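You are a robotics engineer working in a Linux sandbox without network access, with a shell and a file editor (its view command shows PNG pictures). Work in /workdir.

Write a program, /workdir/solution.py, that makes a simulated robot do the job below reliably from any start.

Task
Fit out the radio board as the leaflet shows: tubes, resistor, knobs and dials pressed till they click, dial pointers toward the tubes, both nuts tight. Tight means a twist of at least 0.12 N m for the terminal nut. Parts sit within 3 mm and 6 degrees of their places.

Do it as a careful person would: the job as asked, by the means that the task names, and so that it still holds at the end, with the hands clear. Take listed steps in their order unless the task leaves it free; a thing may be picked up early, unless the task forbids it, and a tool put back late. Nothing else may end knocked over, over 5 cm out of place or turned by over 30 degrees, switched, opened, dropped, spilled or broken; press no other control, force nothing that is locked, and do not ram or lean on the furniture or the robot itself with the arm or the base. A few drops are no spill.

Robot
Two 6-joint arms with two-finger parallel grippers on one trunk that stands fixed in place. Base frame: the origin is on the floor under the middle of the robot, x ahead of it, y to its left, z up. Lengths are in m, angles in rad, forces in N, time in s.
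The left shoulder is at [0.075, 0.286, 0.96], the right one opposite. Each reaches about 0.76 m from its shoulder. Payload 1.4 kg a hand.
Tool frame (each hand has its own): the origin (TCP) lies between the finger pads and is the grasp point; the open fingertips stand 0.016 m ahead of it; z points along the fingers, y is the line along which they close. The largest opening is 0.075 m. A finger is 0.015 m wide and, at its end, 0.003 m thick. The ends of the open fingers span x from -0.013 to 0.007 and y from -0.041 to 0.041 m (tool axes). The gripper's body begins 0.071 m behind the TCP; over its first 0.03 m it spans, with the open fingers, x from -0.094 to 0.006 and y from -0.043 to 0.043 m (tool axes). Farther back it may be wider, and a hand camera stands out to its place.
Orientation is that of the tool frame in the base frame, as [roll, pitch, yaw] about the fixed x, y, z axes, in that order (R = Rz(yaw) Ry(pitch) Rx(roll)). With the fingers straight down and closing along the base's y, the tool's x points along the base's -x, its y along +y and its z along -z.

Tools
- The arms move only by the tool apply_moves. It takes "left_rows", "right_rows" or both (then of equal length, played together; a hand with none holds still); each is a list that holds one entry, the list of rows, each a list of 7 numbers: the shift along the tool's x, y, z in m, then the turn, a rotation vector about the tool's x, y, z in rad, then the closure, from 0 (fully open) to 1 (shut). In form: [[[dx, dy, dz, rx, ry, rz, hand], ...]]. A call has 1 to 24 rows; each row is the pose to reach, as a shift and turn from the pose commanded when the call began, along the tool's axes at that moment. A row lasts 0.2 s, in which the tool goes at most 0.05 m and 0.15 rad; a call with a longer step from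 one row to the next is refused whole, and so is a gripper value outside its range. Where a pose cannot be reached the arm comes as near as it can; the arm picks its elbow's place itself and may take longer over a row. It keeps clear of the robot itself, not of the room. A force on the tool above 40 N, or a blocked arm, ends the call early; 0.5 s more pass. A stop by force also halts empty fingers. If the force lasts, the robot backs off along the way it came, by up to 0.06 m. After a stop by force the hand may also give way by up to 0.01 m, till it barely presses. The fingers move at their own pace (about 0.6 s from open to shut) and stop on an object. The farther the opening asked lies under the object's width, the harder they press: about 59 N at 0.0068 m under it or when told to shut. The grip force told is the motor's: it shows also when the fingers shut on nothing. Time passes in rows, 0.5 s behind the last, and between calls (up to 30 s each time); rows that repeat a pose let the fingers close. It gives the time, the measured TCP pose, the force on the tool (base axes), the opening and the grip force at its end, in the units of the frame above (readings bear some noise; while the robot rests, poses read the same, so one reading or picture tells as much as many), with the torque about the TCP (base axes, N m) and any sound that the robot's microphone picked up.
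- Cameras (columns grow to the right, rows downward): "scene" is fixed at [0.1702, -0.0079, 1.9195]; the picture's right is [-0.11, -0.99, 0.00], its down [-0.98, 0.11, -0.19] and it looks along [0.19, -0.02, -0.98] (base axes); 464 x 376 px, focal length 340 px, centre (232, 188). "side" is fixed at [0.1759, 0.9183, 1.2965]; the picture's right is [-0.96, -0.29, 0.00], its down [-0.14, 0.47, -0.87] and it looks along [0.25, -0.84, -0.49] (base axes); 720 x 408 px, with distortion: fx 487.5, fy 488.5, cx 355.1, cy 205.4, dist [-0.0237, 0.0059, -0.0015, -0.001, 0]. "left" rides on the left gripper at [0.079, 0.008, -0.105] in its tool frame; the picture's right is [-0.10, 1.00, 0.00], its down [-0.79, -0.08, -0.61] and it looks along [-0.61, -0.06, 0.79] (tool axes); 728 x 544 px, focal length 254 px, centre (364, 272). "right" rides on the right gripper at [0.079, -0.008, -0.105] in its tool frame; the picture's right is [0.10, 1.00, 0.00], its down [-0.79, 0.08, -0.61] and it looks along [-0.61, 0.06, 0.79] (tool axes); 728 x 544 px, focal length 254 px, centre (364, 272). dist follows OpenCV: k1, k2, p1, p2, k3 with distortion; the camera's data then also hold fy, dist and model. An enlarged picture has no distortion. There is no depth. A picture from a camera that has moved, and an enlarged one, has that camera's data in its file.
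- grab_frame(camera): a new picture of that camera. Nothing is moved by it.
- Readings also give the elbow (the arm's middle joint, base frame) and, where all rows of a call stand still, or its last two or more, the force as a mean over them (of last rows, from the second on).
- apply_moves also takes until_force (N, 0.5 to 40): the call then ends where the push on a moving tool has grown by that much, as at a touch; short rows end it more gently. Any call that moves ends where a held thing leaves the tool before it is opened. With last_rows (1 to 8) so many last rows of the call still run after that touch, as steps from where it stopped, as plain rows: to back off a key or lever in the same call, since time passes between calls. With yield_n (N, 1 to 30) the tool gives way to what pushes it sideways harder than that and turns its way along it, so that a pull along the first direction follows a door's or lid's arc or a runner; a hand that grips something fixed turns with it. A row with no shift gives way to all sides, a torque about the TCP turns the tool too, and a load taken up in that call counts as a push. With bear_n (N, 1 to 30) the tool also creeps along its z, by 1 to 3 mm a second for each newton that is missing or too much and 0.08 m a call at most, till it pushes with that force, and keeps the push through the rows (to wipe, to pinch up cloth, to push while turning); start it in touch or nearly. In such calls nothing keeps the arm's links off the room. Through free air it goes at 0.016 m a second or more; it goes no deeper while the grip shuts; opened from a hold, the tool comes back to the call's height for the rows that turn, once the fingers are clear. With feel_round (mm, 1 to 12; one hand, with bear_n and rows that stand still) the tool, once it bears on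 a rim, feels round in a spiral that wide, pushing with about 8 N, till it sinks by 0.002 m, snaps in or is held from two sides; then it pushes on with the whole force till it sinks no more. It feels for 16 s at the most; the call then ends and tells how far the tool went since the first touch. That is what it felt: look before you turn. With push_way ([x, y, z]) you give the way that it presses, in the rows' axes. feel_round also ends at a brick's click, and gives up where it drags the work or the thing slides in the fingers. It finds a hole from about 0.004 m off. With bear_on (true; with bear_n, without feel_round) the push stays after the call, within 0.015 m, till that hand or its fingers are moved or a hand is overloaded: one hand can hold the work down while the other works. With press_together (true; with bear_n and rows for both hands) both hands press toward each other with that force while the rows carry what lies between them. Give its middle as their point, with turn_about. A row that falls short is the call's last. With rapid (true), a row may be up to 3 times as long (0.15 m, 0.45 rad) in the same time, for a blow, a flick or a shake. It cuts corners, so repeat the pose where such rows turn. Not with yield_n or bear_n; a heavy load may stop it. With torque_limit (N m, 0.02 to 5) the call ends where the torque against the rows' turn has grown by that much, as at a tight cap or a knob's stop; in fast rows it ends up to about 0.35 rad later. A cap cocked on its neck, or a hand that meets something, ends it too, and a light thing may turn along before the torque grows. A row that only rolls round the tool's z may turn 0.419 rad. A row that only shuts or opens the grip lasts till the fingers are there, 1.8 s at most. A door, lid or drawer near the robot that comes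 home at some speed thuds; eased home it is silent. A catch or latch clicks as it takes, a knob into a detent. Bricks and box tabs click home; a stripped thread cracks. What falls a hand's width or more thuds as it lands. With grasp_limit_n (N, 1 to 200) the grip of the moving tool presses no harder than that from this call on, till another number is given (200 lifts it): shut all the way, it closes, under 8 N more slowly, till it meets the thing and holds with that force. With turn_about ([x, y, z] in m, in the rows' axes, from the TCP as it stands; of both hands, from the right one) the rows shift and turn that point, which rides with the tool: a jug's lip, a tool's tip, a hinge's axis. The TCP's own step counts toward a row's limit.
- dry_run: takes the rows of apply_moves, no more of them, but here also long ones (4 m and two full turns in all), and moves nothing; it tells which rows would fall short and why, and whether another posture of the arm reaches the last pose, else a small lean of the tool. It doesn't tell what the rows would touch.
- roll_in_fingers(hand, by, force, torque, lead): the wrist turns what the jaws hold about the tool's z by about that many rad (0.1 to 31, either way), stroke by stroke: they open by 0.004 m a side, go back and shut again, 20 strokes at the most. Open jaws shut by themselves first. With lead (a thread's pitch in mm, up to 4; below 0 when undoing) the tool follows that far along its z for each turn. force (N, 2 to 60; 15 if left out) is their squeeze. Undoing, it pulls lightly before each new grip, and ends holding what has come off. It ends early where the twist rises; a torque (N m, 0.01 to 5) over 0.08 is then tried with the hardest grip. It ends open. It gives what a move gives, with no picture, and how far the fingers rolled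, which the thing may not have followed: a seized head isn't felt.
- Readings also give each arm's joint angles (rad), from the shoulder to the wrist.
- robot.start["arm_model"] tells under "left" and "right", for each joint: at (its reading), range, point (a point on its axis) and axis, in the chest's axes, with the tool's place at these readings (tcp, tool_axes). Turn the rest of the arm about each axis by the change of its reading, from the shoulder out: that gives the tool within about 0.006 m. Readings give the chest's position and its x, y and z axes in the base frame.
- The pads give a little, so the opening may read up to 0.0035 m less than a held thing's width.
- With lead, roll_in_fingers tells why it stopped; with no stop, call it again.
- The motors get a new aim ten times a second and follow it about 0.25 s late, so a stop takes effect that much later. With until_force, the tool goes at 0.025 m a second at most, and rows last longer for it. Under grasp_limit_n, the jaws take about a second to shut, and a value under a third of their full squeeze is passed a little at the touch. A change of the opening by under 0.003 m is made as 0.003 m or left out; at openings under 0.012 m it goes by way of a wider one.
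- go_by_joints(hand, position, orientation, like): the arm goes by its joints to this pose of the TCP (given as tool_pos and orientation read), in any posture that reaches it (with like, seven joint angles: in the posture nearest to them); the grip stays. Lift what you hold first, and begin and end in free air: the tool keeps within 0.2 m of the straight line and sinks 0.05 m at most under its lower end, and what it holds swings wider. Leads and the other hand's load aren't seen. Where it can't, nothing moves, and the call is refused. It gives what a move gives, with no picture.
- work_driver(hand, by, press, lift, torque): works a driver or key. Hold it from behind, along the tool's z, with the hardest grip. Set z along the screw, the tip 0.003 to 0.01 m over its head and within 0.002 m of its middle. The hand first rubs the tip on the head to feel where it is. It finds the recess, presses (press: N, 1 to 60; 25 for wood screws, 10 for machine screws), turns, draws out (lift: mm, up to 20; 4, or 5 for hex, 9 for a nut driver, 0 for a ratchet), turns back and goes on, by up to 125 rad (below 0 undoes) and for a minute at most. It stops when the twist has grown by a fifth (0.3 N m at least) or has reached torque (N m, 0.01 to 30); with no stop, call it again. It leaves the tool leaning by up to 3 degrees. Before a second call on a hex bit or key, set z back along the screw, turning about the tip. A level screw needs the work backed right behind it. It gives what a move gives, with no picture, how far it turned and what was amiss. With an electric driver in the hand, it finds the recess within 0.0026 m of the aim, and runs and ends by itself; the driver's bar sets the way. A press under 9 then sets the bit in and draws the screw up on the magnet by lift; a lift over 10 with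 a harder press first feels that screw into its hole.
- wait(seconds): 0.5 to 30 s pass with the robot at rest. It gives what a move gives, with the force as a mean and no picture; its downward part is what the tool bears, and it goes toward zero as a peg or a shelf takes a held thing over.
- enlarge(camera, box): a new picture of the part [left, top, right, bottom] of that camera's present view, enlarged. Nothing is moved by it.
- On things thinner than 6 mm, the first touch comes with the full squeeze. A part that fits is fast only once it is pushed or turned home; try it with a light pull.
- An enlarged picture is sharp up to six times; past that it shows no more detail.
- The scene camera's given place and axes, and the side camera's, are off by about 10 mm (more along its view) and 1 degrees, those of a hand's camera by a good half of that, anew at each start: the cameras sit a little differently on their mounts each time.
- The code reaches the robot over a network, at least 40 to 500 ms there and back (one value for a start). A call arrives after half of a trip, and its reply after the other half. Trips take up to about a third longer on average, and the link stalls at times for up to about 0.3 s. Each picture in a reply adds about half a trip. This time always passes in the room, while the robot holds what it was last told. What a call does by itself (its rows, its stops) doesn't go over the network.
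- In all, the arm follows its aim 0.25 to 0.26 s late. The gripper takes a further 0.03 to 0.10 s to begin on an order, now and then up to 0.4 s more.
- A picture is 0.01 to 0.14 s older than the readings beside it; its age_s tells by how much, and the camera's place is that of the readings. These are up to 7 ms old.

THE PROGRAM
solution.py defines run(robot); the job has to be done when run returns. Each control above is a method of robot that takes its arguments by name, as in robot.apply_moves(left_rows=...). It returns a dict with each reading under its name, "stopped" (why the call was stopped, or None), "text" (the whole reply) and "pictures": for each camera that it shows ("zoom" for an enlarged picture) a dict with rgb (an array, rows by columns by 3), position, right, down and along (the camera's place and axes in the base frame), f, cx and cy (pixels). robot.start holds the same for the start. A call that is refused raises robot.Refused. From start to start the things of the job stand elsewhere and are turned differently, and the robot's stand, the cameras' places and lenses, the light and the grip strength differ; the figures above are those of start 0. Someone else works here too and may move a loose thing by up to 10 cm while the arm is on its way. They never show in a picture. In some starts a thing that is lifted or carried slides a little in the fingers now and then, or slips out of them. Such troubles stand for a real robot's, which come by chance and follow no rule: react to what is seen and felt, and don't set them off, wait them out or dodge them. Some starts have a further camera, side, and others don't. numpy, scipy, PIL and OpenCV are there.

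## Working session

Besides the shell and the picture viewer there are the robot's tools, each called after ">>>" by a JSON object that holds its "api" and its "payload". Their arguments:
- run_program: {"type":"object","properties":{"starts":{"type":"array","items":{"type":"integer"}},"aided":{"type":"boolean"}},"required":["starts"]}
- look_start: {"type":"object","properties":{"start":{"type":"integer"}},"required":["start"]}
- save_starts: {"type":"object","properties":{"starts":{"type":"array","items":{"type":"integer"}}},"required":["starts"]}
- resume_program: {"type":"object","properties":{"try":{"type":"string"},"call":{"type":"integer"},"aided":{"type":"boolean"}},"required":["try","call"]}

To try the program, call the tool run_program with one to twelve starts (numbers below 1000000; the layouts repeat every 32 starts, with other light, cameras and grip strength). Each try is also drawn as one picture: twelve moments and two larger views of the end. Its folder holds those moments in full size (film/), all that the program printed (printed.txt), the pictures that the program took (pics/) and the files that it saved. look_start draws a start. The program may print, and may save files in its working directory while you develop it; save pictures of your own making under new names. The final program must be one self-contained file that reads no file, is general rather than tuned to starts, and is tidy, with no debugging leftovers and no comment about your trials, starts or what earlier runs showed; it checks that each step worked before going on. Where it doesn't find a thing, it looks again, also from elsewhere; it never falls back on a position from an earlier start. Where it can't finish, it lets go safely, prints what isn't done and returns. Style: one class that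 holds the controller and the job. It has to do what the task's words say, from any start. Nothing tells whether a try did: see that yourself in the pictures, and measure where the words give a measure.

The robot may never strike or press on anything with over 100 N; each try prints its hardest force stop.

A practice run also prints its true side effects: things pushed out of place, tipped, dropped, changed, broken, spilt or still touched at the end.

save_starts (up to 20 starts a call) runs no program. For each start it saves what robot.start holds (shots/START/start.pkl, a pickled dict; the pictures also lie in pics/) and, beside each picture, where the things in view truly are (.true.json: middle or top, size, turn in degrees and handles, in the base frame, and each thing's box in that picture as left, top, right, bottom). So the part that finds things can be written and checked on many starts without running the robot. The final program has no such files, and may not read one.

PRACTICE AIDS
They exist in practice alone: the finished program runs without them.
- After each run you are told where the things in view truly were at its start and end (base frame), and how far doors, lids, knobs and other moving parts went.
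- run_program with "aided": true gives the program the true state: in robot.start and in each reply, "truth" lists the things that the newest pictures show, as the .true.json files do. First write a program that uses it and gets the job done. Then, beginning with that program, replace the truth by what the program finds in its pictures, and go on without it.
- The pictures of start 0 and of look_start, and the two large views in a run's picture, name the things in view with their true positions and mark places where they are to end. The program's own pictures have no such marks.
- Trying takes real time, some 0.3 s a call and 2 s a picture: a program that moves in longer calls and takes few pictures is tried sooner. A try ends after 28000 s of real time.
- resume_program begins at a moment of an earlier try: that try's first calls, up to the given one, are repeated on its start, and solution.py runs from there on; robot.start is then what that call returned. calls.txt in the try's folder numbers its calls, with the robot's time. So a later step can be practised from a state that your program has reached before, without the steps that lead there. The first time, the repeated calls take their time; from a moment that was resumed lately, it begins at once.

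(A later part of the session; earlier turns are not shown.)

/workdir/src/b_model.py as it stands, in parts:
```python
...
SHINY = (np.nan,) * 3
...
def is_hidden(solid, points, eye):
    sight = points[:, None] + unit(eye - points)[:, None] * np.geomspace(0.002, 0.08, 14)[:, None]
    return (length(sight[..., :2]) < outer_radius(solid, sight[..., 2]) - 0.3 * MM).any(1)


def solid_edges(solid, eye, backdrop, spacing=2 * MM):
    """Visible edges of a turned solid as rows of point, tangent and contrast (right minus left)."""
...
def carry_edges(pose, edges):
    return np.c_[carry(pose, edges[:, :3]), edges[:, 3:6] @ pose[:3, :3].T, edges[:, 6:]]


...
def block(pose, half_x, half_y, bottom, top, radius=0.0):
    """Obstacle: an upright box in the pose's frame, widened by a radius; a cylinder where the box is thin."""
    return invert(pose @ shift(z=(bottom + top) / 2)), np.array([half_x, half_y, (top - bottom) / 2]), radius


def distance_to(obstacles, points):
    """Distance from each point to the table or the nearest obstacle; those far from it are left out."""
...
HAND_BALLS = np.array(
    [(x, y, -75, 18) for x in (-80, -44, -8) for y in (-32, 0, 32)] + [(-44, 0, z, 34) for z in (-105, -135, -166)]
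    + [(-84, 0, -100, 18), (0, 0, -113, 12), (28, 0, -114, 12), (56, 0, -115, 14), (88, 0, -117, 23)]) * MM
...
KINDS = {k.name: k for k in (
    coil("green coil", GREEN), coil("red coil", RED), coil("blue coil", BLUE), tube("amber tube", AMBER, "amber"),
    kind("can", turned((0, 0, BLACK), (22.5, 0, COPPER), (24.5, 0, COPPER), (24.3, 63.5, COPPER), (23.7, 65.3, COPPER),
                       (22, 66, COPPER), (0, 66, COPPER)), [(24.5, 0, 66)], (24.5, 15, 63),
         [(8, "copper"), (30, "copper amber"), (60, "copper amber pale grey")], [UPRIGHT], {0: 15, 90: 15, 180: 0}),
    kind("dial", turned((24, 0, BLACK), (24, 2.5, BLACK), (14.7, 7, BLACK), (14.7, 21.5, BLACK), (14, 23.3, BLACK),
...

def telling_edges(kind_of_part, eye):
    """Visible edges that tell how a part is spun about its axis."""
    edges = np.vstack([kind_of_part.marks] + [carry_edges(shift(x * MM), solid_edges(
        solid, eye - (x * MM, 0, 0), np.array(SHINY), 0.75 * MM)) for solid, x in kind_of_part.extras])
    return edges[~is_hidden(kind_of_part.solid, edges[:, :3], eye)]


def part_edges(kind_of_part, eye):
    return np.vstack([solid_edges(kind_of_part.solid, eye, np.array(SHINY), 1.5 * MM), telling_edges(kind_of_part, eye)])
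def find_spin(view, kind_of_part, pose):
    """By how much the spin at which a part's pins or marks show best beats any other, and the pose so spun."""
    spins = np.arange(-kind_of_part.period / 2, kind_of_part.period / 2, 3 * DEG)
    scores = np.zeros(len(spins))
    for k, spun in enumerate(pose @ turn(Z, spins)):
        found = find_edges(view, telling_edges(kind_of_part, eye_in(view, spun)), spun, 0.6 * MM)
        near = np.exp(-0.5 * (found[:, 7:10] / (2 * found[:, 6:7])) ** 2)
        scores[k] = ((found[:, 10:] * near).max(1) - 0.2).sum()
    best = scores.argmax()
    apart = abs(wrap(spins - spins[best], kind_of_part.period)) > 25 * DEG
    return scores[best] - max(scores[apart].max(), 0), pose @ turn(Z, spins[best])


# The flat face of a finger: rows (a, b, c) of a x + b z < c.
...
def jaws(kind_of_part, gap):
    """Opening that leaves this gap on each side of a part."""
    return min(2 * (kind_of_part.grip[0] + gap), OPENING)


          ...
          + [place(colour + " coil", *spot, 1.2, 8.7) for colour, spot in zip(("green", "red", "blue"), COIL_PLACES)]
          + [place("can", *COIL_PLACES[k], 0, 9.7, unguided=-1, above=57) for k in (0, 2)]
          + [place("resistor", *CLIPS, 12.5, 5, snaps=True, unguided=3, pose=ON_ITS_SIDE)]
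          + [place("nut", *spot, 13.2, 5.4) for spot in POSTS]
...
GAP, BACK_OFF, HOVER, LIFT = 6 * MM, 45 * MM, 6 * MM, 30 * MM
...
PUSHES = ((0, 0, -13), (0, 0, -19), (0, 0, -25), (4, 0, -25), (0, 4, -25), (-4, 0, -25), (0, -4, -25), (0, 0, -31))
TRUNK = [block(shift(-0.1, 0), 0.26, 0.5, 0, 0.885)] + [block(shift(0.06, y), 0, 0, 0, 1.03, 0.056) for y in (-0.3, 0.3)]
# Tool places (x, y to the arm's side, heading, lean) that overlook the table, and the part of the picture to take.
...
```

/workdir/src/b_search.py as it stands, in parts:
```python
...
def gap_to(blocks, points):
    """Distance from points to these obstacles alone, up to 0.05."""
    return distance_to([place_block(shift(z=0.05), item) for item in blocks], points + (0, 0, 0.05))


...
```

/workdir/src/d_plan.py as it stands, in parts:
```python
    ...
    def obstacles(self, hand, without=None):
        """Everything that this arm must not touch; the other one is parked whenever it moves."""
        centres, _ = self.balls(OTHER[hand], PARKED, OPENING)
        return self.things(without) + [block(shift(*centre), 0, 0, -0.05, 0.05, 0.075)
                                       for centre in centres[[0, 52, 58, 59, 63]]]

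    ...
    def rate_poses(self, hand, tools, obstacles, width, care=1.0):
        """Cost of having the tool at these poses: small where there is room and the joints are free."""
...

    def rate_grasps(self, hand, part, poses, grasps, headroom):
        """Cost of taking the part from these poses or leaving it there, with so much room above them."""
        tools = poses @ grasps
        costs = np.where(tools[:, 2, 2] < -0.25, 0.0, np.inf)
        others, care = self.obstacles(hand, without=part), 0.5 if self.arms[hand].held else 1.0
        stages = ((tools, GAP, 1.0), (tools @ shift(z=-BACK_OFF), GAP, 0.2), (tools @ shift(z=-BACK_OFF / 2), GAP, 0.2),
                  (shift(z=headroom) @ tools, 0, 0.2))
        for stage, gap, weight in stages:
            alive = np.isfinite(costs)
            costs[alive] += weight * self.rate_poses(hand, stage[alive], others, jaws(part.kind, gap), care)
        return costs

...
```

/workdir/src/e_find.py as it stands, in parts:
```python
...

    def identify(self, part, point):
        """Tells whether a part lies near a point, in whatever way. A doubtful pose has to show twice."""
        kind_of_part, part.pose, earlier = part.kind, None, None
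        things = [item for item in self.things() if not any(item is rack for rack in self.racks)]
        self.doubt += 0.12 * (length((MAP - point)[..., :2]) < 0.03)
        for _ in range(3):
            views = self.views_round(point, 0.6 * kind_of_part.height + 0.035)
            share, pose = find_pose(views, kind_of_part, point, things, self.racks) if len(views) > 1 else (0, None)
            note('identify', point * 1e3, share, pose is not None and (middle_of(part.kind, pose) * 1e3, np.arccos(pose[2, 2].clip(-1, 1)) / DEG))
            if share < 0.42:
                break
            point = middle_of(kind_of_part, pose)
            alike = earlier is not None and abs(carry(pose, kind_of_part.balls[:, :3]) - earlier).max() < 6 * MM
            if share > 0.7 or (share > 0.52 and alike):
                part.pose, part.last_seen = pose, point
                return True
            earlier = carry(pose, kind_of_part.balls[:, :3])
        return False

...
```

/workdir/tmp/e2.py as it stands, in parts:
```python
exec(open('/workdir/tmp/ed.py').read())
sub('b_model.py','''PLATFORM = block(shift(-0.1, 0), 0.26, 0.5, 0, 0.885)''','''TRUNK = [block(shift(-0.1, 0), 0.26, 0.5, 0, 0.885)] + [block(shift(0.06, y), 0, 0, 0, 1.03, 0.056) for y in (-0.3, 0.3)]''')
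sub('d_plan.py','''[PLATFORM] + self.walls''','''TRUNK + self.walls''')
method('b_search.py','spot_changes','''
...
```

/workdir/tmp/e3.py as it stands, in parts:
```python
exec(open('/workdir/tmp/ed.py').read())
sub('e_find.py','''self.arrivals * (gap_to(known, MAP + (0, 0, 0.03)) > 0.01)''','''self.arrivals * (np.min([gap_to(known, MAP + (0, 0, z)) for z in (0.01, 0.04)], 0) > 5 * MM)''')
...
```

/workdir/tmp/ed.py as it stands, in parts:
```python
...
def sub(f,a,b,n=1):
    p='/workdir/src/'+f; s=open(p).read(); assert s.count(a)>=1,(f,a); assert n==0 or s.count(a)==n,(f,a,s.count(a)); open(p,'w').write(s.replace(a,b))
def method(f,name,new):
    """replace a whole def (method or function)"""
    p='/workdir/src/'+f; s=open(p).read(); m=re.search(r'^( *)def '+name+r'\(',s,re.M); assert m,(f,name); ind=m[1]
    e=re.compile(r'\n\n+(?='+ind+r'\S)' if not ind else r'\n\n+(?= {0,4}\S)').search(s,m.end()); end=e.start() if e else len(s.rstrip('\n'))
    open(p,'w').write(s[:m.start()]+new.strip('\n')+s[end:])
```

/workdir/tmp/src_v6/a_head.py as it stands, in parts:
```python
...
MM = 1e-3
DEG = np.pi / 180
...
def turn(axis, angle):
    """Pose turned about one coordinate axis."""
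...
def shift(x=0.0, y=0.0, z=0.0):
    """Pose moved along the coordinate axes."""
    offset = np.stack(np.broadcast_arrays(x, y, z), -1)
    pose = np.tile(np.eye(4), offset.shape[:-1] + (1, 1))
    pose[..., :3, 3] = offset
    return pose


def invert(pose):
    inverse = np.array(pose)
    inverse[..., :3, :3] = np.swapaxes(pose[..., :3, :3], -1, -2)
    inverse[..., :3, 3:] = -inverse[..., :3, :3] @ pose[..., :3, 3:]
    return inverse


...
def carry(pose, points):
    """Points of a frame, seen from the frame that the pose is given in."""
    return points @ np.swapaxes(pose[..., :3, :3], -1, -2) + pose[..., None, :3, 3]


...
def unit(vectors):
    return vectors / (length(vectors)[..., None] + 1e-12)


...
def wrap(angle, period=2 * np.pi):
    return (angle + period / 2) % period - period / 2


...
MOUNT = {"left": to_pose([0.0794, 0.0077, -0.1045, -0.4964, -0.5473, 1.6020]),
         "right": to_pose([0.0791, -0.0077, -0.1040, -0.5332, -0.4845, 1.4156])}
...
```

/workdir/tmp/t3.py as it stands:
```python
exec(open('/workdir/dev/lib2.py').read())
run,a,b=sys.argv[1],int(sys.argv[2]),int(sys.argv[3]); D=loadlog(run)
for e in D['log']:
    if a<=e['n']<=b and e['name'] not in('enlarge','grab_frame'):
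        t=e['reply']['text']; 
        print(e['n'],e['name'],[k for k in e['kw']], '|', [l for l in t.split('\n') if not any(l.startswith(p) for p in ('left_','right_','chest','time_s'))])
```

```bash
cd /workdir && sed -n 715,741p runs/031_start71/notes.txt | cut -c1-200; python tmp/t3.py 031_start71 974 989 | cut -c1-520
```

```text
961   held [-0.0 0.0 0.0 0.0 0.1 -1.2] (0.85 0.86) 2.78
961   board [0.4 -1.1 0.8 -0.1 0.0 -0.2] 0.74 104.09
961  align [-1.9 1.1 0.3] [-0.1 -0.1 3.4]
963   held [0.0 0.0 0.0 -0.1 0.1 0.0] (0.84 0.85) 1.41
963   board [0.0 -0.9 0.7 -0.0 0.1 -0.1] 0.69 94.33
963  align [1.2 -1.0 -1.2] [0.2 0.2 0.2]
965   held [0.1 0.1 0.0 0.0 0.0 -2.4] (0.83 0.84) 2.53
965   board [0.2 -0.9 0.6 -0.1 0.2 -0.1] 0.69 108.31
965  align [-0.3 0.6 1.1] [-0.3 0.1 2.4]
967   held [0.0 0.1 -0.0 -0.1 0.1 -1.2] (0.87 0.88) 4.71
967   board [-0.2 -1.0 0.7 -0.1 0.2 0.0] 0.70 106.87
967  align [0.3 0.3 0.4] [-0.0 -0.1 2.6]
969   held [-0.0 -0.0 0.0 -0.0 0.1 0.0] (0.82 0.83) 1.05
969   board [-0.0 -0.6 0.9 -0.0 0.2 -0.1] 0.73 103.71
969  align [0.5 -0.9 -1.0] [0.1 0.0 1.1]
971   held [0.0 0.1 0.0 0.0 0.1 0.0] (0.85 0.85) 1.30
971   board [-0.1 -0.7 0.6 -0.1 0.2 -0.1] 0.71 108.65
971  align [-0.2 -0.5 0.5] [0.2 -0.2 0.4]
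974   held [0.0 0.1 -0.0 -0.1 0.1 0.0] (0.80 0.76) 5.37
974   board [0.8 -1.4 0.1 -0.3 0.0 0.0] 0.74 66.24
974  probe [0.2 -0.3 1.3] (0.60 -2.00 0.50) (None None)
976  press (0 0 -13) None (0.60 -3.60 12.20) None
978  press (0 0 -19) None (-0.30 -5.40 9.90) None
980  press (0 0 -25) None (1.10 -0.80 8.70) None
982  press (4 0 -25) snap (-2.50 2.00 23.70) None
985 !! dial: the arm falls short
987 !! dial: the arm falls short
975 apply_moves ['right_rows'] | ["right joints allow a turn about the tool's z of: [0.175, -3.84]", 'stops so far: 5']
976 apply_moves ['right_rows'] | ["right hand out of reach, approached as far as the arm can: row 3 (row 3: the arm would meet the robot's body; short by 0.003 m and 0.017 rad)", "right joints allow a turn about the tool's z of: [0.175, 0.0]", 'stops so far: 5']
977 go_by_joints ['hand', 'position', 'orientation'] | ['stops so far: 5']
978 apply_moves ['right_rows'] | ["right hand out of reach, approached as far as the arm can: row 2 (row 2: the arm would meet the robot's body; short by 0.011 m and 0.035 rad)", "right joints allow a turn about the tool's z of: [0.175, 0.0]", 'stops so far: 5']
979 go_by_joints ['hand', 'position', 'orientation'] | ['stops so far: 5']
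980 apply_moves ['right_rows'] | ["right hand out of reach, approached as far as the arm can: row 2 (row 2: the arm would meet the robot's body; short by 0.024 m and 0.07 rad)", "right joints allow a turn about the tool's z of: [0.175, 0.0]", 'stops so far: 5']
981 go_by_joints ['hand', 'position', 'orientation'] | ['stops so far: 5']
982 apply_moves ['right_rows'] | ["right joints allow a turn about the tool's z of: [0.175, -0.175]", 'heard: snap', 'stops so far: 5']
983 apply_moves ['right_rows'] | ["right joints allow a turn about the tool's z of: [0.175, -3.84]", 'stops so far: 5']
984 apply_moves ['right_rows'] | ["right joints allow a turn about the tool's z of: [0.175, -3.84]", 'stops so far: 5']
985 apply_moves ['right_rows'] | ["right hand out of reach, approached as far as the arm can: row 5 (row 5: the arm would meet the robot's body; short by 0.007 m and 0.0 rad)", "right joints allow a turn about the tool's z of: [0.175, 0.0]", 'stops so far: 5']
986 go_by_joints ['hand', 'position', 'orientation'] | ['stops so far: 5']
987 apply_moves ['right_rows'] | ["right hand out of reach, approached as far as the arm can: row 1 (row 1: the arm would meet the robot's body; short by 0.01 m and 0.017 rad)", "right joints allow a turn about the tool's z of: [0.175, 0.0]", 'stops so far: 5']
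989 apply_moves ['right_rows'] | ["right hand out of reach, approached as far as the arm can: row 1 (row 1: the arm would meet the robot's body; short by 0.012 m and 0.017 rad)", "right joints allow a turn about the tool's z of: [0.175, 0.0]", 'stops so far: 5']
```

```bash
cd /workdir && for d in runs/02[89]_* runs/03[01]_*; do [ -f $d/notes.txt ] && grep -E ' identify | !! ' $d/notes.txt | awk -v d=${d#runs/} '{ if ($2=="identify") {gsub(/\.[0-9] /," "); printf "%s %s\n", d, $0} }' ; done | sed -e 's/identify//' -e 's/_start/_/' | awk '{ if ($6+0>=0.45) print }' | cut -c1-90
```

```text
028_32 133  [369 217 765.0] 0.68 ([353 186 764.9] 89.92)
028_32 161  [445 137 765.0] 0.75 ([447 137 771.3] 178.45)
028_32 190  [435 -425 765.0] 0.93 ([422 -409 752.9] 0.05)
028_32 219  [551 240 765.0] 0.53 ([537 220 760.0] 41.92)
028_32 249  [566 -67 765.0] 0.49 ([567 -83 792.2] 21.62)
028_32 257  [604 21 765.0] 0.48 ([591 19 802.7] 71.51)
028_32 272  [486 -102 765.0] 0.50 ([479 -89 821.8] 57.58)
028_32 328  [326 602 758.3] 0.52 ([340 615 750.5] 93.27)
028_32 359  [438 -256 765.0] 0.72 ([439 -268 744.3] 90.05)
028_32 386  [554 -161 765.0] 0.80 ([563 -162 755.8] 89.82)
028_32 417  [559 7 765.0] 0.48 ([570 5 747.3] 109.78)
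028_32 433  [624 51 765.0] 0.45 ([602 60 794.0] 30.17)
028_32 441  [512 93 765.0] 0.45 ([503 76 824.6] 68.96)
028_32 456  [579 37 758.0] 0.72 ([578 39 758.4] 86.34)
028_32 519  [577 436 765.0] 0.58 ([586 453 751.9] 2.31)
028_33 142  [709 -446 765.0] 0.75 ([719 -465 757.0] 1.26)
028_33 170  [714 -420 765.0] 0.86 ([719 -430 755.6] 179.86)
028_33 199  [596 203 765.0] 0.73 ([600 209 774.1] 72.86)
028_33 227  [525 184 765.0] 0.73 ([526 189 747.2] 0.01)
028_33 261  [536 -230 765.0] 0.68 ([537 -236 750.4] 0.01)
028_33 288  [431 264 765.0] 0.51 ([425 249 758.5] 86.04)
028_33 319  [465 -228 765.0] 0.72 ([468 -231 744.9] 89.94)
028_33 346  [546 247 765.0] 0.83 ([550 250 774.5] 83.53)
028_33 381  [603 -162 765.0] 0.81 ([609 -167 757.6] 89.92)
028_33 545  [569 160 765.0] 0.49 ([561 174 801.0] 84.26)
028_33 557  [607 202 765.0] 0.47 ([595 220 789.8] 60.65)
028_33 571  [574 208 773.0] 0.49 ([590 210 762.9] 79.54)
028_33 646  [582 218 773.0] 0.55 ([588 211 765.8] 74.35)
028_34 130  [655 -20 765.0] 0.71 ([666 -17 764.3] 90.05)
028_34 158  [596 -34 765.0] 0.85 ([604 -27 746.5] 0.03)
028_34 196  [616 -240 765.0] 0.71 ([623 -239 748.3] 179.99)
028_34 225  [297 -173 765.0] 0.93 ([296 -165 751.5] 0.05)
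028_34 255  [470 -209 765.0] 0.78 ([476 -212 779.3] 89.53)
028_34 302  [716 205 765.0] 0.51 ([736 204 761.9] 132.08)
028_34 332  [439 410 765.0] 0.50 ([451 416 770.8] 122.46)
028_34 361  [420 -279 765.0] 0.85 ([428 -299 744.2] 89.98)
028_34 448  [468 -400 765.0] 0.93 ([471 -398 752.7] 90.06)
028_34 475  [517 -355 765.0] 0.88 ([525 -354 749.0] 179.99)
028_34 502  [492 -419 765.0] 0.70 ([500 -417 752.3] 90.02)
028_35 135  [469 -144 765.0] 0.83 ([473 -146 788.9] 36.42)
028_35 163  [497 93 765.0] 0.75 ([496 87 747.9] 0.02)
028_35 202  [297 248 765.0] 0.46 ([308 258 777.0] 51.37)
028_35 209  [367 182 765.0] 0.47 ([395 181 816.5] 53.64)
028_35 222  [305 312 773.0] 0.79 ([282 300 764.6] 90.10)
028_35 252  [418 -84 765.0] 0.73 ([419 -79 774.4] 10.63)
028_35 286  [338 53 765.0] 0.84 ([338 49 779.1] 90.72)
028_35 318  [453 -187 765.0] 0.75 ([455 -198 745.2] 90.03)
028_35 383  [535 129 758.1] 0.72 ([536 131 759.3] 86.15)
028_35 399  [293 306 765.0] 0.46 ([273 303 826.1] 64.60)
028_35 405  [476 346 765.0] 0.48 ([457 338 814.6] 178.66)
028_35 449  [461 337 785.0] 0.48 ([456 336 807.5] 167.43)
028_36 154  [462 -387 765.0] 0.55 ([467 -384 755.7] 18.73)
028_36 217  [681 -67 749.7] 0.67 ([679 -68 750.9] 0.02)
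028_36 281  [552 -116 765.0] 0.60 ([549 -93 799.7] 44.74)
028_36 311  [386 -371 765.0] 0.87 ([381 -362 753.4] 0.06)
028_36 338  [538 376 765.0] 0.81 ([532 377 782.7] 89.78)
028_36 370  [657 360 765.0] 0.59 ([649 358 770.4] 123.11)
028_36 400  [470 -12 765.0] 0.82 ([466 -12 780.3] 89.67)
028_36 435  [454 -133 765.0] 0.47 ([458 -145 788.5] 12.95)
028_36 447  [386 -245 745.0] 0.81 ([387 -246 744.9] 90.03)
028_37 145  [496 -227 765.0] 0.69 ([503 -229 752.4] 90.00)
028_37 173  [350 46 765.0] 0.55 ([346 52 803.6] 157.81)
028_37 199  [355 -3 765.0] 0.55 ([372 13 793.1] 82.13)
028_37 257  [292 -359 746.5] 0.90 ([293 -360 746.4] 179.93)
028_37 312  [699 -352 765.0] 0.83 ([700 -351 751.1] 0.09)
028_37 377  [698 -351 765.0] 0.73 ([697 -350 751.5] 0.06)
028_37 474  [621 202 758.2] 0.53 ([613 203 806.1] 74.27)
028_40 82  [718 -141 765.0] 0.73 ([713 -147 760.7] 88.91)
028_40 172  [673 12 765.0] 0.72 ([666 10 755.9] 175.97)
028_40 222  [497 188 765.0] 0.47 ([520 174 827.5] 59.79)
028_40 366  [359 109 765.0] 0.86 ([351 107 746.5] 0.01)
028_40 465  [424 712 749.7] 0.58 ([425 712 755.1] 90.01)
028_42 124  [393 380 765.0] 0.62 ([409 361 766.5] 90.05)
028_42 153  [522 -339 765.0] 0.92 ([515 -345 753.2] 0.08)
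028_42 184  [596 -45 765.0] 0.63 ([590 -46 751.3] 53.26)
028_42 212  [541 -42 765.0] 0.68 ([544 -43 788.5] 114.89)
028_42 239  [486 -279 765.0] 0.80 ([478 -287 745.0] 90.02)
028_42 272  [675 363 765.0] 0.72 ([677 375 756.6] 86.21)
028_42 297  [571 421 765.0] 0.85 ([563 432 759.0] 86.42)
028_42 330  [562 -347 765.0] 0.80 ([558 -354 756.8] 89.91)
028_42 364  [639 164 765.0] 0.65 ([631 169 760.7] 87.58)
028_42 537  [556 -109 765.0] 0.73 ([538 -112 789.2] 39.75)
028_43 132  [307 -248 765.0] 0.66 ([313 -256 750.2] 0.02)
028_43 164  [226 -374 765.0] 0.57 ([232 -368 758.6] 99.50)
028_43 223  [550 -148 751.8] 0.68 ([552 -151 748.6] 0.04)
028_43 250  [544 414 765.0] 0.82 ([546 426 766.1] 89.91)
028_43 281  [381 -309 765.0] 0.72 ([387 -322 742.4] 1.50)
028_43 314  [394 -205 765.0] 0.57 ([391 -200 777.1] 101.10)
028_43 344  [236 -206 765.0] 0.71 ([241 -211 742.2] 89.98)
028_43 384  [222 -199 765.0] 0.63 ([251 -230 743.8] 90.04)
028_43 436  [301 -280 765.0] 0.75 ([303 -290 742.0] 90.03)
028_43 532  [334 -255 749.7] 0.82 ([336 -254 748.5] 0.03)
028_45 117  [480 527 765.0] 0.46 ([484 516 756.4] 115.99)
028_45 129  [485 533 752.0] 0.48 ([472 519 757.2] 116.00)
028_45 165  [483 552 752.0] 0.51 ([486 549 757.9] 49.65)
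028_45 242  [483 552 752.0] 0.48 ([487 543 756.3] 52.75)
028_45 251  [483 552 765.0] 0.46 ([485 551 758.8] 93.39)
028_45 501  [468 730 752.0] 0.49 ([462 712 748.9] 131.84)
028_46 157  [478 188 765.0] 0.81 ([480 188 788.2] 90.71)
028_46 185  [329 41 765.0] 0.80 ([339 39 748.6] 0.02)
028_46 213  [387 0 765.0] 0.85 ([393 -1 753.1] 0.08)
028_46 241  [602 39 765.0] 0.66 ([599 39 770.7] 6.47)
028_46 272  [485 -280 765.0] 0.79 ([490 -287 757.7] 89.86)
028_46 373  [363 297 785.0] 0.46 ([355 303 770.4] 137.39)
028_46 410  [354 291 790.0] 0.50 ([359 312 777.1] 134.37)
028_48 142  [272 -206 765.0] 0.83 ([275 -205 752.3] 0.08)
028_48 189  [352 -252 765.0] 0.56 ([341 -250 753.4] 90.01)
028_48 220  [333 240 765.0] 0.85 ([341 247 763.2] 90.13)
028_48 249  [481 -318 765.0] 0.89 ([478 -321 764.0] 1.69)
028_48 285  [607 -78 765.0] 0.77 ([609 -79 753.1] 89.88)
028_48 314  [583 125 765.0] 0.49 ([578 127 777.1] 54.99)
028_48 321  [535 39 765.0] 0.80 ([549 25 756.0] 86.27)
028_48 353  [308 -220 765.0] 0.80 ([309 -219 744.8] 90.09)
028_48 400  [571 138 765.0] 0.77 ([585 131 756.7] 86.01)
031_64 410  [487 -447 740.0] 0.76 ([485 -446 770.6] 0.13)
031_67 84  [478 351 740.0] 0.71 ([458 333 791.1] 0.41)
031_67 584  [365 -67 740.0] 0.45 ([373 -66 836.0] 67.77)
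031_69 367  [312 -55 740.0] 0.59 ([312 -47 805.5] 154.69)
031_69 374  [312 -47 805.5] 0.59 ([305 -36 805.1] 151.64)
031_69 381  [305 -36 805.1] 0.60 ([315 -47 806.8] 150.18)
031_69 401  [314 -52 740.0] 0.61 ([319 -55 809.6] 5.88)
031_69 408  [319 -55 809.6] 0.59 ([306 -64 801.7] 37.08)
031_69 416  [306 -64 801.7] 0.53 ([299 -77 811.9] 135.09)
031_69 524  [307 -67 740.0] 0.60 ([309 -64 805.0] 8.68)
031_69 531  [309 -64 805.0] 0.61 ([315 -60 808.2] 146.49)
031_69 538  [315 -60 808.2] 0.61 ([300 -48 801.2] 37.67)
031_69 552  [314 -52 740.0] 0.57 ([314 -43 807.3] 152.91)
031_69 560  [314 -43 807.3] 0.54 ([302 -54 789.2] 83.31)
031_69 689  [305 607 752.3] 0.52 ([269 617 750.4] 90.11)
031_69 703  [307 -60 740.0] 0.52 ([298 -57 793.9] 112.34)
031_69 710  [298 -57 793.9] 0.56 ([311 -72 798.7] 45.47)
031_69 718  [311 -72 798.7] 0.63 ([307 -74 808.6] 145.26)
031_69 725  [314 -52 740.0] 0.59 ([303 -49 800.8] 34.41)
031_69 733  [303 -49 800.8] 0.59 ([302 -66 805.7] 151.66)
031_69 740  [302 -66 805.7] 0.57 ([306 -59 801.4] 30.84)
031_69 857  [300 -40 740.0] 0.56 ([303 -51 806.4] 141.63)
031_69 865  [303 -51 806.4] 0.59 ([313 -51 804.5] 13.26)
031_69 872  [313 -51 804.5] 0.60 ([313 -60 806.6] 145.22)
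031_69 880  [314 -52 740.0] 0.66 ([316 -54 807.1] 173.28)
031_69 888  [316 -54 807.1] 0.59 ([303 -43 803.6] 40.09)
031_69 896  [303 -43 803.6] 0.57 ([316 -44 796.8] 72.02)
031_70 264  [275 -7 740.0] 0.85 ([260 -5 757.6] 85.95)
031_70 572  [577 252 740.0] 0.73 ([572 231 743.2] 89.99)
031_70 609  [545 255 740.0] 0.77 ([562 237 745.1] 89.97)
031_70 788  [250 -192 740.0] 0.72 ([239 -222 747.3] 0.05)
031_71 932  [702 -346 740.0] 0.80 ([705 -343 752.0] 0.04)
031_72 103  [337 25 740.0] 0.70 ([340 29 755.6] 89.81)
031_72 111  [340 29 755.6] 0.80 ([340 29 755.6] 89.92)
031_72 652  [507 -170 740.0] 0.87 ([509 -173 745.6] 89.87)
031_72 1041  [657 -69 740.0] 0.74 ([655 -69 753.6] 0.12)
031_72 1054  [487 -280 740.0] 0.53 ([473 -271 751.6] 93.77)
031_72 1060  [473 -271 751.6] 0.54 ([477 -272 744.1] 136.09)
031_72 1066  [477 -272 744.1] 0.53 ([472 -270 750.4] 88.37)
031_72 1080  [685 -320 740.0] 0.45 ([665 -317 765.9] 53.19)
031_72 1086  [665 -317 765.9] 0.50 ([666 -329 750.7] 50.28)
031_72 1098  [657 -67 740.0] 0.76 ([656 -68 752.9] 0.16)
031_75 95  [222 -202 740.0] 0.74 ([216 -204 745.8] 89.90)
031_75 122  [227 -212 740.0] 0.79 ([224 -216 744.5] 89.97)
031_75 154  [250 -212 740.0] 0.75 ([231 -223 746.1] 89.97)
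031_75 414  [517 -3 785.2] 0.76 ([558 -36 756.6] 86.32)
031_75 473  [587 327 740.0] 0.74 ([581 352 786.1] 0.61)
031_75 579  [506 -260 740.0] 0.62 ([509 -254 757.3] 89.94)
031_75 585  [509 -254 757.3] 0.85 ([509 -260 756.1] 90.06)
031_75 882  [347 57 740.0] 0.47 ([332 65 841.2] 59.64)
031_75 890  [332 65 841.2] 0.45 ([323 76 798.6] 4.89)
031_75 898  [323 76 798.6] 0.45 ([324 78 820.2] 16.67)
031_75 905  [357 115 740.0] 0.47 ([353 96 837.2] 55.86)
031_75 915  [353 96 837.2] 0.49 ([355 97 837.0] 69.87)
031_75 922  [355 97 837.0] 0.47 ([352 91 841.6] 76.59)
031_77 230  [765 380 740.0] 0.74 ([773 383 760.8] 86.37)
031_77 452  [402 -90 740.0] 0.68 ([409 -91 786.5] 0.44)
031_77 460  [409 -91 786.5] 0.73 ([410 -90 785.8] 0.47)
031_77 857  [475 -202 740.0] 0.74 ([466 -194 772.8] 0.43)
031_77 866  [550 -120 740.0] 0.79 ([545 -111 785.2] 101.97)
031_77 1235  [530 -205 740.0] 0.51 ([536 -216 750.6] 89.88)
031_77 1241  [536 -216 750.6] 0.50 ([538 -212 749.9] 89.99)
031_77 1247  [538 -212 749.9] 0.51 ([546 -217 765.0] 132.29)
031_77 1253  [542 -240 740.0] 0.49 ([542 -230 750.9] 90.02)
031_77 1259  [542 -230 750.9] 0.55 ([539 -222 738.3] 26.69)
031_77 1265  [539 -222 738.3] 0.51 ([535 -217 750.9] 89.90)
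031_77 1278  [393 -68 761.1] 0.47 ([391 -67 761.5] 106.51)
031_77 1285  [391 -67 761.5] 0.50 ([393 -69 760.7] 78.99)
031_77 1291  [432 -458 740.0] 0.88 ([431 -456 748.5] 0.03)
031_79 294  [575 -155 740.0] 0.74 ([576 -149 755.0] 90.15)
031_79 336  [542 35 740.0] 0.64 ([542 44 755.8] 90.28)
031_79 343  [542 44 755.8] 0.84 ([541 42 757.2] 89.95)
031_80 475  [340 120 740.0] 0.50 ([330 111 838.7] 71.10)
031_80 482  [330 111 838.7] 0.49 ([334 109 837.3] 53.04)
031_80 490  [334 109 837.3] 0.46 ([347 117 830.0] 42.28)
031_80 574  [551 431 773.0] 0.45 ([568 440 837.5] 58.36)
031_80 694  [551 431 740.0] 0.50 ([567 443 843.0] 46.43)
031_81 323  [352 495 740.0] 0.67 ([346 482 786.5] 0.10)
031_81 336  [351 441 758.8] 0.53 ([361 431 760.5] 86.07)
031_81 349  [365 437 761.1] 0.45 ([351 440 756.4] 85.83)
031_81 356  [351 440 756.4] 0.51 ([349 442 814.7] 158.36)
031_81 368  [352 472 740.0] 0.55 ([362 430 761.2] 86.09)
031_81 375  [362 430 761.2] 0.46 ([388 402 758.9] 85.89)
031_81 519  [365 117 740.0] 0.50 ([370 137 804.9] 152.66)
031_81 526  [370 137 804.9] 0.56 ([372 139 803.7] 45.60)
031_81 533  [372 139 803.7] 0.56 ([382 145 789.8] 79.38)
031_81 547  [372 156 740.0] 0.58 ([378 155 791.6] 76.18)
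031_81 556  [378 155 791.6] 0.60 ([387 145 795.6] 135.43)
031_81 564  [387 145 795.6] 0.64 ([368 149 806.4] 154.11)
031_81 695  [372 156 740.0] 0.59 ([367 158 804.9] 158.20)
031_81 703  [367 158 804.9] 0.59 ([385 159 803.2] 37.94)
031_81 710  [385 159 803.2] 0.58 ([372 161 806.5] 154.68)
031_81 824  [372 156 740.0] 0.56 ([371 153 787.3] 90.27)
031_81 831  [371 153 787.3] 0.61 ([378 158 807.3] 150.61)
031_81 839  [378 158 807.3] 0.59 ([376 153 805.3] 156.00)
031_82 242  [495 515 740.0] 0.76 ([494 513 762.9] 85.99)
031_82 319  [420 -355 740.0] 0.77 ([435 -363 757.0] 90.24)
031_82 540  [477 -360 740.0] 0.81 ([496 -360 770.4] 0.40)
```

```bash
cd /workdir && cp -r src tmp/src_v7 && cat > tmp/e20.py <<'EOF'
exec(open('/workdir/tmp/ed.py').read())
# dial spin
method('b_model.py','telling_edges','''
def telling_edges(kind_of_part, eye):
    """Visible edges that tell how a part is spun about its axis; marks seen at a grazing angle do not."""
    marks = kind_of_part.marks[unit(eye - kind_of_part.marks[:, :3])[:, 2] > 0.22]
    edges = np.vstack([marks] + [carry_edges(shift(x * MM), solid_edges(
        solid, eye - (x * MM, 0, 0), np.array(SHINY), 0.75 * MM)) for solid, x in kind_of_part.extras])
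    return edges[~is_hidden(kind_of_part.solid, edges[:, :3], eye)]
''')
sub('b_model.py','''    best = scores.argmax()
    apart = abs(wrap(spins - spins[best], kind_of_part.period)) > 25 * DEG
    return scores[best] - max(scores[apart].max(), 0), pose @ turn(Z, spins[best])''','''    best = scores.argmax()
    apart = wrap(spins - spins[best], kind_of_part.period)
    weights = np.maximum(scores - 0.7 * scores[best], 0) * (abs(apart) < 10 * DEG)
    return (scores[best] - max(scores[abs(apart) > 25 * DEG].max(), 0),
            pose @ turn(Z, spins[best] + weights @ apart / (weights.sum() + 1e-9)))''')
method('b_model.py','place','''
def place(name, x, y, z, entry, snaps=False, guided=True, sunk=2, above=0, pose=shift()):
    """Where a part belongs (mm); it meets its mount so much higher, and may have to start from farther above.

    It is sunk some way into the mount by sight. From there on most mounts guide their part.
    """
    return SimpleNamespace(kind=KINDS[name], seat=shift(x * MM, y * MM, z * MM) @ pose, entry=entry * MM, snaps=snaps,
                           guided=guided, lowered=(entry - sunk) * MM, headroom=(max(entry, above) + 12) * MM)
''')
sub('b_model.py','0, 9.7, unguided=-1, above=57)','0, 9.7, sunk=10, above=57)')
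sub('b_model.py','snaps=True, unguided=3, pose','snaps=True, guided=False, pose')
sub('b_model.py','[block(shift(-0.1, 0), 0.26, 0.5, 0, 0.885)] + [block(shift(0.06, y), 0, 0, 0, 1.03, 0.056)','[block(shift(-0.1, 0), 0.268, 0.5, 0, 0.893)] + [block(shift(0.06, y), 0, 0, 0, 1.04, 0.064)')
sub('d_plan.py','0, 0, -0.05, 0.05, 0.075)','0, 0, -0.065, 0.065, 0.09)')
# grasps
method('d_plan.py','rate_grasps','''
    def rate_grasps(self, hand, part, poses, grasps, fitting):
        """Cost of taking the part from these poses or leaving it there, or else of fitting it there."""
        tools, kind_of_part = poses @ grasps, part.kind
        costs = np.where(tools[:, 2, 2] < -0.25, 0.0, np.inf)
        others, care = self.obstacles(hand, without=part), 0.5 if self.arms[hand].held else 1.0
        stages = ((tools, GAP, 1.0), (tools @ shift(z=-BACK_OFF), GAP, 0.2), (tools @ shift(z=-BACK_OFF / 2), GAP, 0.2),
                  (shift(z=part.place.headroom if fitting else LIFT) @ tools, 0, 0.2))
        for stage, gap, weight in stages:
            alive = np.isfinite(costs)
            costs[alive] += weight * self.rate_poses(hand, stage[alive], others, jaws(kind_of_part, gap), care)
        alive = np.isfinite(costs)
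        tools, held = tools[alive], invert(grasps[alive])
        # The hand's camera has to see the part, past other things and not from its end.
        eye, spine = MOUNT[hand][:3, 3], carry(held, np.outer((0.2, 0.5, 0.8), (0, 0, kind_of_part.height)))
        sight = (spine[:, :, None] + np.linspace(0.25, 0.85, 5)[:, None] * (eye - spine[:, :, None])).reshape(-1, 15, 3)
        hidden = (distance_to(others, carry(tools, sight)) < 4 * MM).reshape(-1, 3, 5).any(2).mean(1)
        end_on = np.clip(((unit(eye - held[:, :3, 3]) * held[:, :3, 2]).sum(1) - 0.9) / 0.07, 0, 1)
        costs[alive] += 9 * hidden ** 2 + end_on * (80 * kind_of_part.height if fitting else 1)
        if fitting and part.place.snaps:
            # Pressing aims the soft arm well past the seat, and that aim has to be clear of the trunk.
            room = gap_to(TRUNK, carry(tools, HAND_BALLS[:, :3] + (0, 0, 0))) - HAND_BALLS[:, 3]
            costs[alive] += np.maximum(25 * MM - room.min(1), 0) / (4 * MM)
        return costs
''')
EOF
grep -n "headroom\|LIFT" src/*.py | cut -c1-170
```

```text
src/b_model.py:538:                           headroom=(max(entry, above) + 12) * MM)
src/b_model.py:551:GAP, BACK_OFF, HOVER, LIFT = 6 * MM, 45 * MM, 6 * MM, 30 * MM
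src/d_plan.py:116:    def rate_grasps(self, hand, part, poses, grasps, headroom):
src/d_plan.py:122:                  (shift(z=headroom) @ tools, 0, 0.2))
src/d_plan.py:128:    def holds(self, hand, part, pose, headroom):
src/d_plan.py:141:            costs = costs[alive] + 1.5 * end_on + self.rate_grasps(hand, part, pose, grasps[alive], headroom)
src/d_plan.py:151:    def best_at(self, hand, part, holds, poses, headroom, count):
src/d_plan.py:160:        totals = costs[chosen] + self.rate_grasps(hand, part, spun, grasps[chosen], headroom)
src/d_plan.py:180:        seat, headroom = self.board @ part.place.seat, part.place.headroom
src/d_plan.py:181:        costs = [self.best_at(hand, part, self.holds(hand, part, seat, headroom), poses, LIFT, 120)[0] for hand in SIDE]
src/d_plan.py:196:        holds = {hand: self.holds(hand, part, part.pose, LIFT) for hand in SIDE}
src/d_plan.py:198:        def best(poses, onward, headroom, count):
src/d_plan.py:201:                costs, grasps, _ = self.best_at(hand, part, holds[hand], poses, headroom, count)
src/d_plan.py:205:        direct = (np.inf,) if stopovers else best((self.board @ part.place.seat)[None], 0, part.place.headroom, 5000)
src/d_plan.py:210:        detour = best(*stopovers, LIFT, 120)
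src/d_plan.py:216:    def destination(self, hand, poses, onward, headroom):
src/d_plan.py:220:        costs, _, spun = self.best_at(hand, arm.held, (arm.grasp[None], np.zeros(1)), poses, headroom, count)
src/d_plan.py:244:            for stage in (tools @ shift(z=-BACK_OFF), shift(*(ways + (0, 0, LIFT)).T) @ tools):
src/f_handle.py:51:        self.glide(hand, shift(z=LIFT) @ self.aimed(hand))
src/f_handle.py:77:        self.glide(hand, shift(z=LIFT) @ self.aimed(hand))
src/f_handle.py:92:        pose = self.destination(hand, *(stopovers or self.stopovers(part)), LIFT)
src/f_handle.py:95:        self.travel(hand, self.solve(hand, shift(z=LIFT) @ pose @ arm.grasp))
src/f_handle.py:120:        self.travel(hand, self.solve(hand, self.board @ shift(z=spot.headroom) @ seat @ self.arms[hand].grasp))
src/f_handle.py:121:        if spot.headroom > spot.entry + 20 * MM:
src/f_handle.py:122:            self.align(hand, shift(z=spot.headroom) @ seat, 2.5 * MM)
src/f_handle.py:123:        self.glide(hand, shift(z=spot.entry + HOVER - spot.headroom) @ self.aimed(hand))
src/f_handle.py:185:        options = [(cost, hand, grasp) for hand in SIDE for grasp, cost in zip(*self.holds(hand, part, part.pose, LIFT))]
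src/f_handle.py:206:                           for depth in (0, -THREAD, LIFT)) < 15
src/f_handle.py:231:        self.travel(hand, self.solve(hand, shift(z=LIFT) @ part.pose @ grasps[middle]))
src/f_handle.py:252:                return self.glide(hand, shift(z=LIFT) @ self.aimed(hand))
src/g_job.py:14:            ways = [shift(z=LIFT) @ self.aimed(hand), self.aimed(hand) @ shift(z=-LIFT)][::1 if arm.held else -1]
src/g_job.py:110:        shut_in = all(self.holds(hand, part, part.pose, LIFT)[1].min(initial=np.inf) > 4.5 for hand in SIDE)
src/g_job.py:128:            pose = None if stopovers else self.destination(hand, seat, 0, part.place.headroom)
```

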